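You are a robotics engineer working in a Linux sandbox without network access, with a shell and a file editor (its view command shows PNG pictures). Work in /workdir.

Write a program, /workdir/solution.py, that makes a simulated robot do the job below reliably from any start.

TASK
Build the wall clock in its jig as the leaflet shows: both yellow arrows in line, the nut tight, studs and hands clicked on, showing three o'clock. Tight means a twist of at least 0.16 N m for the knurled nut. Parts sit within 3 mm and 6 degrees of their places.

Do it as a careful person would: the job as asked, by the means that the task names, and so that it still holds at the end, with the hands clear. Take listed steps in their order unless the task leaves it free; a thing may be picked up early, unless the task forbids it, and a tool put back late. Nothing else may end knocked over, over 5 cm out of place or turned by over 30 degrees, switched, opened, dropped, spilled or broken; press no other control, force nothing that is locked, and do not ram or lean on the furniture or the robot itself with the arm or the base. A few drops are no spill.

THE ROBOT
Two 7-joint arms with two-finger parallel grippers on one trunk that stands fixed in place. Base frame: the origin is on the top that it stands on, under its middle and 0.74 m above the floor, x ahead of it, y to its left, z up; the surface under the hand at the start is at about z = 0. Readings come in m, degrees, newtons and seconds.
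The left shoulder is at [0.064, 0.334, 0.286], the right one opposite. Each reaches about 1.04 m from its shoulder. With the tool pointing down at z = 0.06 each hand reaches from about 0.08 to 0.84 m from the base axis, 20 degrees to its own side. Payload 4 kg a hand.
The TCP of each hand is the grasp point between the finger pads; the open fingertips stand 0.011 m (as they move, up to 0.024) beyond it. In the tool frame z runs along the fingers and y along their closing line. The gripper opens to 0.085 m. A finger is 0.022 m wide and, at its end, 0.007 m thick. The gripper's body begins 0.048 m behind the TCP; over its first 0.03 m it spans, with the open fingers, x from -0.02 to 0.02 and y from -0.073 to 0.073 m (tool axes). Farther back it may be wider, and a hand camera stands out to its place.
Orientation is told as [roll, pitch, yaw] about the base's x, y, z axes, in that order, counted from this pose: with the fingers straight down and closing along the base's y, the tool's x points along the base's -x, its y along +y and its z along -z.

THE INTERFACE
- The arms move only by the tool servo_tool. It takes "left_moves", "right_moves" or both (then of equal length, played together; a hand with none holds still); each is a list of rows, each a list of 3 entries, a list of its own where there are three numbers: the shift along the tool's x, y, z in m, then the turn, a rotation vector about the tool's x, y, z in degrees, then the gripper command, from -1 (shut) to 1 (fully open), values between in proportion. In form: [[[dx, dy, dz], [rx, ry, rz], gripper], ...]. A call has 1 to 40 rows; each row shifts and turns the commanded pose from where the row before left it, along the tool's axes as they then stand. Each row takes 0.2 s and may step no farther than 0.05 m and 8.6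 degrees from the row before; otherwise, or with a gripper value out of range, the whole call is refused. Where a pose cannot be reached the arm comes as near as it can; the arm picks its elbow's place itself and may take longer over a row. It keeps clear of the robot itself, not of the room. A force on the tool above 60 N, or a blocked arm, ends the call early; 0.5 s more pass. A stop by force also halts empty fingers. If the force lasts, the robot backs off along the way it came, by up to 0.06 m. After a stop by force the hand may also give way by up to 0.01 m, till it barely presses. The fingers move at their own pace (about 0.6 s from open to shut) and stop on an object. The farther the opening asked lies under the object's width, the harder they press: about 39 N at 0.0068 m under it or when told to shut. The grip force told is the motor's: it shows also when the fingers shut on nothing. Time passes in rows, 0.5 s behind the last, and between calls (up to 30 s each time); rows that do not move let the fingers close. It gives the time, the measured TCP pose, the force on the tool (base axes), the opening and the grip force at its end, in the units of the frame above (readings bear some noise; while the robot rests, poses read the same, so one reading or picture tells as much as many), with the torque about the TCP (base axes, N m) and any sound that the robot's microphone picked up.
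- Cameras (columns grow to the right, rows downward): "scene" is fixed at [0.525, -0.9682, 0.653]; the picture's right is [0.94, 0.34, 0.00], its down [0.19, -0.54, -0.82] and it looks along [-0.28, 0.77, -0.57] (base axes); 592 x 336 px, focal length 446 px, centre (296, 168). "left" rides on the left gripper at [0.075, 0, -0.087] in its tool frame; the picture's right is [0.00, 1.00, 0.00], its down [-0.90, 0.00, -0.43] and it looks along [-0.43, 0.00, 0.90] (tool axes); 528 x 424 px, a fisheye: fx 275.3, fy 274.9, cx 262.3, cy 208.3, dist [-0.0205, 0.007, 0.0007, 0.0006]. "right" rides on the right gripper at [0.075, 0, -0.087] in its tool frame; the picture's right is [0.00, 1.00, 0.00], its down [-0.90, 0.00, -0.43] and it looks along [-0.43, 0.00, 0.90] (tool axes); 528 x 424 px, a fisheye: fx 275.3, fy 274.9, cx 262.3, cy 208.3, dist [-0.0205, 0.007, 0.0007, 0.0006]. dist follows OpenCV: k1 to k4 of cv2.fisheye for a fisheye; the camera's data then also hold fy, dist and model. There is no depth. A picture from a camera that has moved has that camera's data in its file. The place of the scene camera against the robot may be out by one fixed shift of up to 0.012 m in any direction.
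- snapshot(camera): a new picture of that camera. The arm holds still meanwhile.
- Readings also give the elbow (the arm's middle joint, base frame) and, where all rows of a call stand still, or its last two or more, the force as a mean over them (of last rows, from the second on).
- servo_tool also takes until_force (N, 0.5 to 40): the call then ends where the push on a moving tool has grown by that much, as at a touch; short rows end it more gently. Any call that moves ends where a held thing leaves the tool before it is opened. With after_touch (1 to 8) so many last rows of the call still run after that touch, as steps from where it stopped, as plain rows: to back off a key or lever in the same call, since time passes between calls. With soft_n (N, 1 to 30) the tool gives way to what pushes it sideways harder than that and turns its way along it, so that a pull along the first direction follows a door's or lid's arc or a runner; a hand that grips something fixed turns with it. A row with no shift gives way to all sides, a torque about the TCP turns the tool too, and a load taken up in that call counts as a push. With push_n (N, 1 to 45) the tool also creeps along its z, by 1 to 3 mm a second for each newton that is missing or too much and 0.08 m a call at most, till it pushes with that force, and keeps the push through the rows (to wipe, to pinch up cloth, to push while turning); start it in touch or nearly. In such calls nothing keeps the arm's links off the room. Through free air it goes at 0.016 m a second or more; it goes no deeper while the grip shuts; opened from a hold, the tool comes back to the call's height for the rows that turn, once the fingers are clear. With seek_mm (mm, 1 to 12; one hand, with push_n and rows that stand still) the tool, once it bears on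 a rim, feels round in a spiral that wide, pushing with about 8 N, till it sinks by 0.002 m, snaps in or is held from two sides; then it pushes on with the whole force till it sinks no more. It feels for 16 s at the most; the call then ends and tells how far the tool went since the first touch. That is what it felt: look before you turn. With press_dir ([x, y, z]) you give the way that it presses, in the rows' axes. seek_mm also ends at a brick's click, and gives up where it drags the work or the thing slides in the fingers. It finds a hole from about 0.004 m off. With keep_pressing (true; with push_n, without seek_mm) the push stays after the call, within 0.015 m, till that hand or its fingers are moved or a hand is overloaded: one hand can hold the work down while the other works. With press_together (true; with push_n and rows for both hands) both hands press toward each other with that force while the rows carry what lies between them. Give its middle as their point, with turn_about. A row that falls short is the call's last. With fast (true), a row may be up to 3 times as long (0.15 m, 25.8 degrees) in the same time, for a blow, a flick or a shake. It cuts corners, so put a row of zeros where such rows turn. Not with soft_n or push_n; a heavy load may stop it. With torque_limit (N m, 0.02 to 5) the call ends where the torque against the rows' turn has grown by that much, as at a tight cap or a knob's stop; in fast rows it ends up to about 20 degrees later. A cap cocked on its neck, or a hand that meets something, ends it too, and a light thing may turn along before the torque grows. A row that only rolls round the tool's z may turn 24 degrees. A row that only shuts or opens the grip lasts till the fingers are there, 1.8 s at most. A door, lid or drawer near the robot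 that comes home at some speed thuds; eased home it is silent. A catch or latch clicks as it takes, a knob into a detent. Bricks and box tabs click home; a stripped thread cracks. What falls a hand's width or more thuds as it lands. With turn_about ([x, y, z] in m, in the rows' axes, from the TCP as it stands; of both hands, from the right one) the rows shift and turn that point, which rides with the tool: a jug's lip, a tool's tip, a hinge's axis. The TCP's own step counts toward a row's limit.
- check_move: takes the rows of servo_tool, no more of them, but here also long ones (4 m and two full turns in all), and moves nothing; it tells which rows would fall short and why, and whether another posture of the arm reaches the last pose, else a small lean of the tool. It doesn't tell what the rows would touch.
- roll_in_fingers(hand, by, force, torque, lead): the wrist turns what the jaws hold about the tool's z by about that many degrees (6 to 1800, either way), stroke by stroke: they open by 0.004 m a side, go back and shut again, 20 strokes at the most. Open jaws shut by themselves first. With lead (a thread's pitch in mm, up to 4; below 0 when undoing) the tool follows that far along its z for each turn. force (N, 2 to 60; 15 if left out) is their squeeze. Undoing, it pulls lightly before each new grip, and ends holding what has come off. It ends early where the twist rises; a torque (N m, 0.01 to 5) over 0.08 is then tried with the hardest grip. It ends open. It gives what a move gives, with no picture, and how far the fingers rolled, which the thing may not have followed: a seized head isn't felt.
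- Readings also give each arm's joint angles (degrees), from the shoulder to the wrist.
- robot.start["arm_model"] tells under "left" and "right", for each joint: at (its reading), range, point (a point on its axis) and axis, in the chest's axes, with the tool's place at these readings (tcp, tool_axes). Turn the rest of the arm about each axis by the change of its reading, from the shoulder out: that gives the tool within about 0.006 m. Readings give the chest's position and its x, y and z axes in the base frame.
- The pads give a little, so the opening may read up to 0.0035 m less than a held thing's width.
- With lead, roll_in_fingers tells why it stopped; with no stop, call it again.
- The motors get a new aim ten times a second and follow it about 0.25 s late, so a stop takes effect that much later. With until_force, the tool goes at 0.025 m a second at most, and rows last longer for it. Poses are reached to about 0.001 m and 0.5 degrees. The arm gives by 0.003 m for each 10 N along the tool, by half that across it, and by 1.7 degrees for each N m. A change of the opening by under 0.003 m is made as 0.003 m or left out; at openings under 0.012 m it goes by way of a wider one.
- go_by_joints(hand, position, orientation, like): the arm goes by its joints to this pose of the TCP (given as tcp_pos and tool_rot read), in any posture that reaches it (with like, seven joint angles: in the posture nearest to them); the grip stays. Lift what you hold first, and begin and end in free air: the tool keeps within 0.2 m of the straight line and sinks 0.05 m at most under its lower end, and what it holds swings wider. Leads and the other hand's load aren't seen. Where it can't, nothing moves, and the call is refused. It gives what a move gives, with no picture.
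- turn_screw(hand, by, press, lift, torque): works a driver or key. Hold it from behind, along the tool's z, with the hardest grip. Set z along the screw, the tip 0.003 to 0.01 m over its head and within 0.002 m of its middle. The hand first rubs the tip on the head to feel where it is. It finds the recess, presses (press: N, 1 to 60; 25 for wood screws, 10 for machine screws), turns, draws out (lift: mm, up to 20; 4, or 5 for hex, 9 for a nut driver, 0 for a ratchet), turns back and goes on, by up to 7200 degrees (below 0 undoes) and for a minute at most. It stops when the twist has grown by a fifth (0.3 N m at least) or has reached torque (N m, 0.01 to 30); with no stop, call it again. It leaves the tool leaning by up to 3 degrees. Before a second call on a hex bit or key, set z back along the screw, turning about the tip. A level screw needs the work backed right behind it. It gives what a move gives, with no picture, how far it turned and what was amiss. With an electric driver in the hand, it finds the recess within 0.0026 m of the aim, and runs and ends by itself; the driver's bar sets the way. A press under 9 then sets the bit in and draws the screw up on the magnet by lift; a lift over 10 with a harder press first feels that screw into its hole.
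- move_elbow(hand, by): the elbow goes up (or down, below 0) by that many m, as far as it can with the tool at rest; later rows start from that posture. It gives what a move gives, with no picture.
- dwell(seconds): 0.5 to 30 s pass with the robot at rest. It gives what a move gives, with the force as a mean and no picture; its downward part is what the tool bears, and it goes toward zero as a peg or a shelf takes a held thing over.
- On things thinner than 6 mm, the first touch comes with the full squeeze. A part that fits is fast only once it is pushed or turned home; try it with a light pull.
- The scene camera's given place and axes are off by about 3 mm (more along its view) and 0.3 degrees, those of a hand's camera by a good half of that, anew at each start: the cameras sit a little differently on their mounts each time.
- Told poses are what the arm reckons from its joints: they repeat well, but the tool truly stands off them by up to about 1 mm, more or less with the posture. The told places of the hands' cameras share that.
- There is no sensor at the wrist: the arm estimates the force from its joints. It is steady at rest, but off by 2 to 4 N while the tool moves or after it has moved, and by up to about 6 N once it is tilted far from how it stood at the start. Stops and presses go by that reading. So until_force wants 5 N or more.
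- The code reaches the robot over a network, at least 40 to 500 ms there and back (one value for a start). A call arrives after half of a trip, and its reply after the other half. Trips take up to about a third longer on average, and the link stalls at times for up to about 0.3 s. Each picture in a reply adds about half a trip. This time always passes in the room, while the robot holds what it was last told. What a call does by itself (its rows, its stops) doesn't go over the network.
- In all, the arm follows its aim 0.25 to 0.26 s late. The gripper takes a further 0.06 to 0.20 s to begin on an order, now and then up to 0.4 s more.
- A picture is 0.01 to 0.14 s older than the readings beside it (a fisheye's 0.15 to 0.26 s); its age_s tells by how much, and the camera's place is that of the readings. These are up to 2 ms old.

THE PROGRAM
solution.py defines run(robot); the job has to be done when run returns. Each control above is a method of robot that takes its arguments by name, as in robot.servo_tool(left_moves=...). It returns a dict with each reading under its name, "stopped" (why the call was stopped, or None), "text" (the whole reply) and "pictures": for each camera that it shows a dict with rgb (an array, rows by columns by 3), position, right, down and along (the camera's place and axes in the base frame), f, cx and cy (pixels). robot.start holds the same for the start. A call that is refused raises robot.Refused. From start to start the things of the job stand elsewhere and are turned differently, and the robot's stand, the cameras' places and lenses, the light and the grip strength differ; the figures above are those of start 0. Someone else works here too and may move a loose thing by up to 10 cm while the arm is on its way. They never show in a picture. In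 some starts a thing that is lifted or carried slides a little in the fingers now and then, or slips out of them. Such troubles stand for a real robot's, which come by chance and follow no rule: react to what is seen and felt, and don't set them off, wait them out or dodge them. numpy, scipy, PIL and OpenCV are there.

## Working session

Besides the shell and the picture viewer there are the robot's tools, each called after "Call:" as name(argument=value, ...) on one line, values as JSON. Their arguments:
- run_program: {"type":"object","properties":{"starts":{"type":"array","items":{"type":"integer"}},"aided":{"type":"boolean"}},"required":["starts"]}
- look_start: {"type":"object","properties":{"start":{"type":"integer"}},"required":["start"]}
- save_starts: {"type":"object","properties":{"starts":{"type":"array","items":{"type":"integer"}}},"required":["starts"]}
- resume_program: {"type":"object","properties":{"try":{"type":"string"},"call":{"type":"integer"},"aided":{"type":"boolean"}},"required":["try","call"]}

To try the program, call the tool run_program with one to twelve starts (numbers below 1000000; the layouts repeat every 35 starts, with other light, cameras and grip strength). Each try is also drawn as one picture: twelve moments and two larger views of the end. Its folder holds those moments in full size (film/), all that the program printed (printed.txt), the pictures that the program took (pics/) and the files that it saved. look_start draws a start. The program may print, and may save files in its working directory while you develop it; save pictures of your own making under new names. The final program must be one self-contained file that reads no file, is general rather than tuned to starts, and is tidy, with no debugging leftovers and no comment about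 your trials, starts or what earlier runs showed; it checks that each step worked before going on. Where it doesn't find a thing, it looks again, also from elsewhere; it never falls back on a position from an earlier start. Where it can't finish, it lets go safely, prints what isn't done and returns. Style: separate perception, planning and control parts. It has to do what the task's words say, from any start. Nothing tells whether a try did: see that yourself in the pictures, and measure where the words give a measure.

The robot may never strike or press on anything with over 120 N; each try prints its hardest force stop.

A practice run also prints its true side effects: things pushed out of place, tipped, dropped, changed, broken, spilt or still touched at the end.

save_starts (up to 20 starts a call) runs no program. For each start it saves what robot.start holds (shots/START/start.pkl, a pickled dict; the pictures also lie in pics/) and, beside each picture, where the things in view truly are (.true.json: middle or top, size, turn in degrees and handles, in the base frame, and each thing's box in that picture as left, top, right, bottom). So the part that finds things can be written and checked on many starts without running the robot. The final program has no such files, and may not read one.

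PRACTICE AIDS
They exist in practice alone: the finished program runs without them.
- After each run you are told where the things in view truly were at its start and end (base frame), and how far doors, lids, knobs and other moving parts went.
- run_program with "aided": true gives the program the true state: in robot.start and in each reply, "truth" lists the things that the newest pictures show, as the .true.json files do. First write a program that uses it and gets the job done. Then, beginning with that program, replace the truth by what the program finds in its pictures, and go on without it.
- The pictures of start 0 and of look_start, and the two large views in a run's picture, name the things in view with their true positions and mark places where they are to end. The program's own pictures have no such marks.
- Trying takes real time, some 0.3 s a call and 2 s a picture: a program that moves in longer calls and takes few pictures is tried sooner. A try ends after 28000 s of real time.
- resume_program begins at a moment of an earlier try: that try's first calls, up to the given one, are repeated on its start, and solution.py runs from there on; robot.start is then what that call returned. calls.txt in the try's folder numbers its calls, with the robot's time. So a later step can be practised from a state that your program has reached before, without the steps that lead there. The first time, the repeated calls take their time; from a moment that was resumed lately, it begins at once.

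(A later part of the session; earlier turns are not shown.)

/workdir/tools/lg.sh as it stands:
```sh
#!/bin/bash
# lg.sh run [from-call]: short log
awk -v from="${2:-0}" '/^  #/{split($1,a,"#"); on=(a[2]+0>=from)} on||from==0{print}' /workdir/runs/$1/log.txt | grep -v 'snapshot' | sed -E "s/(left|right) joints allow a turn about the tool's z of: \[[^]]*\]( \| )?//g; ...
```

```bash
cd /workdir && cat exp/a6.py | head -40; cat exp/a11.py; tools/lg.sh 020_start0 0 300 | tail -32; tools/lg.sh 015_start0 0 300 | head -30
```

```text
def run(robot):
    b = Lab(robot); L, R = b.L, b.R
    st = b.restore('012_start0/atdisc'); mov = st['mov']
    try:
        L.glide(L.pose.raised(0.05)); R.glide(R.pose.shifted([0.08, -0.12, 0.02])); b.park(L)
        D = Pose.level(mov.p * [1, 1, 0] + Z * 0.052, R.jig.yaw); b.fix['disc'] = (DISC, D); 
        b.go(R, tool_at(D.p * [1, 1, 0] + Z * 0.135, 135)); D = b.fit('disc', DISC, D, [b.look(R, 'disc')], shift=(3, 3, 0.1), swing=(.1, .1, 3))
        grasp = b.pick(R, 'steel', STEEL_WASHER, Pose([0.392, -0.339, 0.018]), 135, -0.0015, 0.0228, squeeze=0.003)
        T = tool_at(D.p * [1, 1, 0] + Z * 0.12, 135); b.go(R, T); v = b.look(R, 'steelover')
        grasp = b.inhand(R, 'steel', STEEL_WASHER, grasp, v)
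        D = b.fit('disc', DISC, D, [v], shift=(3, 3, 0.1), swing=(.1, .1, 3))
        def over(z, off=(0, 0, 0)): return T.shifted(D.p * [1, 1, 0] + Z * z + np.array(off) * MM - (T @ grasp).p)
        for off in ((1.2, 0, 0), (0, -0.7, 0), (0, 0, 0)):
            R.glide(over(0.080, off)); R.feel(over(0.0685, off), step=0.002)
            say('TRY', off, 'washer at', ((R.pose @ grasp).p - D.p * [1, 1, 0]) * 1000); b.look(R, f'steeltry{off[0]}{off[1]}')
            if off != (0, 0, 0):
                R.glide(R.pose.raised(0.082 - (R.pose @ grasp).p[2]))
                v = R.look(); grasp = b.inhand(R, 'steel', STEEL_WASHER, grasp, v)
        R.set_grip(0.034); R.glide(R.pose.raised(0.045)); b.look(R, 'steelon')
        grasp = b.pick(R, 'nut', NUT, Pose([0.467, -0.342, 0.008]), 135, 0.0015, 0.023, squeeze=0.003)
        T = tool_at(D.p * [1, 1, 0] + Z * 0.12, 135); b.go(R, T); v = b.look(R, 'nutover')
        grasp = b.inhand(R, 'nut', NUT, grasp, v)
        D = b.fit('disc', DISC, D, [v], shift=(3, 3, 0.1), swing=(.1, .1, 3))
        b.save('nutover', D=D, grasp=grasp)
        R.glide(over(0.080)); R.feel(over(0.066), step=0.001); say('nut at', ((R.pose @ grasp).p - D.p * [1, 1, 0]) * 1000); b.look(R, 'nuton')
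        b.save('nuton', D=D, grasp=grasp)
        for i in range(3):
            b.rig.call('roll_in_fingers', hand='right', by=720, force=15, torque=0.2, lead=1.0)
            v = b.look(R, f'nutroll{i}'); b.fit('disc', DISC, D, [v], shift=(3, 3, 0.1), swing=(.1, .1, 5))
            b.fit('nut', NUT, Pose(D.p * [1, 1, 0] + Z * 0.072), [v], shift=(.5, .5, 4))
    except Setback as e:
        say('SETBACK', e)
def run(robot):
    b = Lab(robot); L, R = b.L, b.R
    st = b.restore('018_start0/gold'); D = st['D']; b.fix['disc'] = (DISC, D); R.grip = 0.028
    try:
        for name, shape, hub, yaw, top, hour, cam in (('hour', HOUR_HAND, Pose.level([0.408, -0.296, 0.018], -51).apply([-0.020, 0, 0]), -51, 0.0835, 3, 180),
                                                ('minute', MINUTE_HAND, Pose.level([0.471, -0.287, 0.018], -45).apply([-0.0295, 0, 0]), -45, 0.091, 12, 0)):
            b.go(R, tool_at(hub + Z * 0.08, yaw + cam)); R.set_grip(0.035); v = b.look(R, name + 'seen')
            guess = Pose.level(hub, yaw)
            if name == 'minute': guess = Pose(hub, guess.R @ turn(Y, 11))
            P = b.fit(name, shape, guess, [v], shift=(5, 5, 1), swing=(2, 2, 10), reaches=(10, 6, 4, 3, 2, 1.5, 1.5))
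            G = tool_at([0, 0, 0.001 + fingertip(0.014)], cam); T = P @ G
            R.set_grip(0.026); R.glide(T.shifted(-T.axis * 0.015)); R.feel(T, 8); R.set_grip(0.0); grasp = R.pose.inverse() @ P; grasp.p[1] = 0
            R.glide(R.pose.shifted(-T.axis * 0.03)); R.glide(R.pose.raised(0.04))
            def seat(z): return Pose.level(D.p * [1, 1, 0] + Z * z, D.yaw - 30 * hour) @ grasp.inverse()
            b.go(R, seat(0.108)); v = b.look(R, name + 'over')
            held = b.fit(name + ' held', shape, R.pose @ grasp, [v], shift=(2, 0.5, 0.3), swing=(1, 2, 8), axes=R.pose.R, reaches=(6, 4, 3, 2, 1.5, 1.5)); grasp = R.pose.inverse() @ held
            D = b.fit('disc', DISC, D, [v], shift=(3, 3, 0.1), swing=(.1, .1, 3), screens=[(shape, held)])
            R.glide(seat(0.094)); b.look(R, name + 'low')
            b.save(name, D=D, grasp=grasp)
            def where(): say('   hub', ((R.pose @ grasp).p - D.p * [1, 1, 0]) * 1000, 'F', R.force)
            if name == 'hour': R.feel(seat(top + 0.002)); where()
            b.rig.call('servo_tool', right_moves=R.still(2), push_n=15, seek_mm=3); where(); b.look(R, name + 'sought')
            R.feel(R.pose.raised(-0.008), 15, step=0.001); where()
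            R.set_grip(0.028); R.glide(R.pose.raised(0.035)); v = b.look(R, name + 'on')
            b.fit(name + ' on', shape, Pose.level(D.p * [1, 1, 0] + Z * (top - 0.007), D.yaw - 30 * hour), [v], shift=(.5, .5, 3), swing=(1, 1, 8))
        R.glide(R.pose.raised(0.05))
    except Setback as e:
        say('SETBACK', e)
 TEXT the right tool went since the first touch: [-0.0022, 0.0004, -0.0011] | heard: snap | stopped in row 2 (right hand): it sank and bears again, or is held from two sides; the commanded pose is now the measured one
 hub [-1.36 0.59 76.32] F [ 1.6 -1. 0.5]
 #17 {'until_force': 15} t=597.8 r n=9 p=[ 323.9 -129.4 101.1] r=[0.6, -1.0, -43.2] F=[1.2, -1.2, 0.5] M=[0.09, 0.13, -0.13] w=0.0144 g=38.7 STOP8
 hub [-1.33 0.56 76.32] F [ 1.2 -1.2 0.5]
 #18 {} t=598.9 r n=1 p=[ 323.9 -129.4 101. ] r=[0.6, -1.0, -43.2] F=[1.2, -1.3, -0.2] M=[0.1, 0.14, -0.12] w=0.0279 g=0.1 
 #19 {} t=600.0 r n=2 p=[ 324. -129.5 136.1] r=[0.7, -1.0, -43.2] F=[0.9, -1.1, -0.3] M=[-0.04, 0.28, -0.16] w=0.0279 g=0.0 
fit hour on [ 324.13 -129.14 75.35] moved [-0.86 -0.27 -1.15] yaw -44.6 tilt 0.8 score 0.76 n 83
go right [ 450.14 -266.14 98. ] LJL plan 0.04
 #21 go_by_joints {} t=608.1 r n=0 p=[ 450.4 -266.4 97.6] r=[-0.2, -0.1, 135.0] F=[0.1, -1.0, 1.5] M=[0.0, 0.17, -0.19] w=0.0279 g=0.0 
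 #22 {} t=609.2 r n=1 p=[ 450.4 -266.4 98.3] r=[-0.2, -0.1, 135.0] F=[0.5, -1.1, 0.9] M=[-0.03, 0.22, -0.22] w=0.0351 g=0.1 
fit minute [ 450.09 -266.8 19.56] moved [-0.05 -0.66 1.56] yaw -45.1 tilt 8.9 score 0.88 n 110
 #24 {} t=610.5 r n=1 p=[ 450.3 -266.4 98.2] r=[-0.2, -0.1, 135.0] F=[0.6, -1.1, 0.9] M=[-0.04, 0.25, -0.22] w=0.0261 g=0.1 
 #25 {} t=611.6 r n=2 p=[ 454.4 -271. 59. ] r=[0.2, -8.9, 134.6] F=[-0.4, -2.4, -1.1] M=[0.31, -0.08, -0.29] w=0.0261 g=0.0 
 #26 {'until_force': 8} t=613.2 r n=5 p=[ 453. -269. 43.5] r=[-0.3, -8.6, 135.2] F=[0.5, -1.6, 0.6] M=[0.17, -0.01, -0.15] w=0.0261 g=0.0 
 #27 {} t=614.3 r n=1 p=[ 452.8 -269.1 43.7] r=[-0.3, -8.6, 135.2] F=[0.5, -1.8, 0.6] M=[0.18, -0.01, -0.17] w=0.0144 g=38.8 
 #28 {} t=615.2 r n=1 p=[ 455.6 -272.9 74.1] r=[-0.4, -8.5, 135.2] F=[1.2, -0.7, -0.4] M=[-0.08, 0.1, -0.04] w=0.0144 g=39.0 
 #29 {} t=616.2 r n=2 p=[ 456.2 -272.3 113.8] r=[-0.3, -8.6, 135.2] F=[0.9, -1.1, -0.1] M=[-0.14, 0.22, 0.18] w=0.0144 g=38.5 
go right [ 324.88 -129.06 132.39] LLL plan 0.02
 #30 {} t=619.7 r n=14 p=[ 324.3 -129.6 132.7] r=[-0.4, 0.2, -135.1] F=[-0.2, -2.0, 1.8] M=[0.26, 0.03, -0.22] w=0.0144 g=38.6 
fit minute held [ 324.33 -129.56 108.49] moved [ 0.02 -0.21 0.18] yaw 43.1 tilt 0.6 score 0.72 n 96
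fit disc [ 322.95 -128.41 52.07] moved [-2.04 0.46 0.1 ] yaw 44.4 tilt 0.1 score 0.72 n 438
 #32 {} t=621.0 r n=1 p=[ 322.4 -128.4 118.3] r=[0.3, 0.4, -133.5] F=[1.2, -1.9, 0.5] M=[0.16, 0.24, -0.05] w=0.0144 g=38.8 
CHECKPOINT minute call 33
 #34 {'push_n': 15, 'seek_mm': 3} t=629.1 r n=2 p=[ 323.3 -130.2 108. ] r=[0.6, 2.2, -133.6] F=[1.1, -2.5, 0.8] M=[0.33, 0.21, -0.09] w=0.0144 g=38.2 stopped in row 2 (right hand): it sank and bears again, or is held from two sides; the commanded pose is now the measured one
 TEXT the right tool went since the first touch: [0.0002, -0.0016, -0.001] | heard: snap | stopped in row 2 (right hand): it sank and bears again, or is held from two sides; the commanded pose is now the measured one
 hub [ 1.27 -1.42 83.81] F [ 1.1 -2.5 0.8]
 #36 {'until_force': 15} t=631.4 r n=8 p=[ 323.3 -130.2 108. ] r=[0.6, 2.2, -133.6] F=[1.0, -2.5, 0.6] M=[0.3, 0.19, -0.03] w=0.0144 g=39.3 STOP7
 hub [ 1.27 -1.42 83.81] F [ 1. -2.5 0.6]
 #37 {} t=632.5 r n=1 p=[ 323.3 -130.2 107.9] r=[0.6, 2.2, -133.6] F=[0.8, -2.5, -0.1] M=[0.3, 0.15, -0.03] w=0.0285 g=0.1 
 #38 {} t=633.6 r n=2 p=[ 322.8 -130.2 143.6] r=[0.6, 2.3, -133.6] F=[2.0, -2.1, -0.1] M=[0.2, 0.35, -0.24] w=0.0285 g=0.1 
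fit minute on [ 324.44 -129.18 84.9 ] moved [ 1.49 -0.77 0.9 ] yaw 44.5 tilt 0.4 score 0.76 n 111
 #40 {} t=634.9 r n=2 p=[ 322.7 -130.5 193. ] r=[0.6, 2.3, -133.6] F=[0.2, -2.3, 0.3] M=[0.1, 0.02, -0.2] w=0.0285 g=0.1 
q [ 30.9 23.1 -8. 124.6 5.8 32.6 91.9] [ 1. 1. -1. 1. -1. 1. -1.]
 #1 {} t=274.6 r n=11 p=[ 323.5 -128.6 99.3] r=[-0.3, 0.1, 63.0] F=[2.2, -2.2, 0.0] M=[0.13, -0.02, -0.34] w=0.024 g=18.2 
fit disc [ 323.38 -129.21 52.37] moved [-0.39 -0.55 0.09] yaw 45.7 tilt 0.2 score 0.72 n 380
fit nut [ 323.57 -129.36 67.67] moved [ 0.19 -0.15 -2.33] yaw 4.6 tilt 0.0 score 0.52 n 52
 #3 {} t=275.9 r n=1 p=[ 322.9 -128.8 99.2] r=[-0.3, 0.1, 63.2] F=[0.1, -1.7, 0.1] M=[0.04, -0.03, -0.3] w=0.0327 g=0.1 
 #4 {} t=279.6 r n=11 p=[ 324.2 -129.1 99.9] r=[0.1, 0.0, -44.4] F=[0.4, -2.1, 1.8] M=[0.26, 0.16, -0.15] w=0.0327 g=0.1 
fit disc [ 323.16 -128.64 52.24] moved [-0.61 0.02 -0.04] yaw 45.7 tilt 0.1 score 0.78 n 367
fit nut [ 323.59 -128.37 72.62] moved [0.43 0.27 2.62] yaw 2.1 tilt 0.0 score 0.73 n 58
 #6 {} t=280.8 r n=1 p=[ 321.8 -129. 91.1] r=[-0.1, -0.1, -44.2] F=[-0.4, -2.7, 0.3] M=[0.37, 0.14, 0.0] w=0.0327 g=0.0 
 #7 {} t=281.9 r n=1 p=[ 322.5 -128.2 91.1] r=[0.1, -0.1, -44.2] F=[2.2, -1.3, -0.5] M=[0.24, 0.15, -0.03] w=0.0231 g=17.9 
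 #8 {'torque_limit': 0.12} t=286.5 r n=9 p=[ 323.5 -129. 91.1] r=[-0.2, 0.2, 118.4] F=[3.0, -1.2, 2.3] M=[0.2, 0.09, 0.07] w=0.0231 g=17.8 
STROKE 0 None -43.2
 #9 dwell {'seconds': 0.5} t=287.6 
 #10 {} t=288.7 r n=1 p=[ 322.1 -128.2 91.3] r=[0.4, 0.2, 118.4] F=[0.5, -1.3, 0.7] M=[0.09, 0.19, 0.09] w=0.0333 g=0.1 
 #11 {} t=291.8 r n=9 p=[ 322.8 -128.6 90.9] r=[-0.2, 0.0, -37.9] F=[-0.7, -2.3, 0.9] M=[0.28, 0.0, -0.01] w=0.0333 g=0.0 
fit disc [ 322.26 -128.84 52.23] moved [-0.89 -0.2 -0.01] yaw 45.1 tilt 0.1 score 0.76 n 359
fit nut [ 322.63 -128.53 72.33] moved [0.36 0.31 2.33] yaw 3.7 tilt 0.0 score 0.70 n 58
 #13 {} t=292.9 r n=1 p=[ 321.6 -129.2 91. ] r=[-0.1, 0.0, -37.8] F=[-0.1, -1.9, 0.5] M=[0.17, 0.11, -0.01] w=0.0333 g=0.1 
 #14 {} t=294.0 r n=1 p=[ 322.4 -128.4 91.4] r=[0.1, -0.1, -37.8] F=[3.4, -2.0, 0.9] M=[0.28, 0.25, -0.03] w=0.0237 g=16.8 
 #15 {'torque_limit': 0.12} t=295.5 r n=9 p=[ 323.4 -128. 90.8] r=[-0.2, 0.1, -92.9] F=[1.8, -3.9, 0.5] M=[0.5, 0.11, -0.08] w=0.0231 g=16.2 stopped in row 4 (right hand): the torque grew by the amount asked; the commanded pose is now the measured one
 TEXT stopped in row 4 (right hand): the torque grew by the amount asked; the commanded pose is now the measured one
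STROKE 1 stopped in row 4 (right hand): the torque grew by the amount asked; the commanded pose is now the measured one 18.7
 #16 dwell {'seconds': 0.5} t=296.7 
 #17 {} t=297.7 r n=1 p=[ 323.5 -127.9 90.7] r=[-0.4, 0.0, -92.9] F=[0.4, -2.8, 0.4] M=[0.5, 0.09, -0.1] w=0.0333 g=0.1 
 #18 {} t=300.6 r n=7 p=[ 323.4 -128.3 90.7] r=[0.4, 0.0, 48.5] F=[-1.2, -4.3, 1.1] M=[0.38, -0.06, -0.04] w=0.0333 g=0.1 
fit disc [ 322.37 -128.95 52.26] moved [ 0.11 -0.11 0.03] yaw 45.1 tilt 0.1 score 0.81 n 360
fit nut [ 322.3 -128.93 70.57] moved [-0.07 0.03 0.57] yaw 2.1 tilt 0.0 score 0.33 n 58
 #20 {} t=301.7 r n=1 p=[ 322.4 -128.1 91.6] r=[-0.1, 0.2, 48.5] F=[-0.9, -3.0, 0.5] M=[0.26, -0.01, -0.13] w=0.0333 g=0.0 
 #21 {} t=302.8 r n=1 p=[ 322.9 -128.5 91.6] r=[-0.3, -0.2, 48.4] F=[1.8, -3.2, 0.5] M=[0.26, -0.09, -0.13] w=0.024 g=17.5 
 #22 {'torque_limit': 0.12} t=303.9 r n=13 p=[ 322.9 -128.8 91.2] r=[-0.3, -0.1, 31.1] F=[1.4, -3.8, 2.1] M=[0.2, 0.27, -0.03] w=0.0237 g=17.6 stopped in row 2 (right hand): the torque grew by the amount asked; the commanded pose is now the measured one
```

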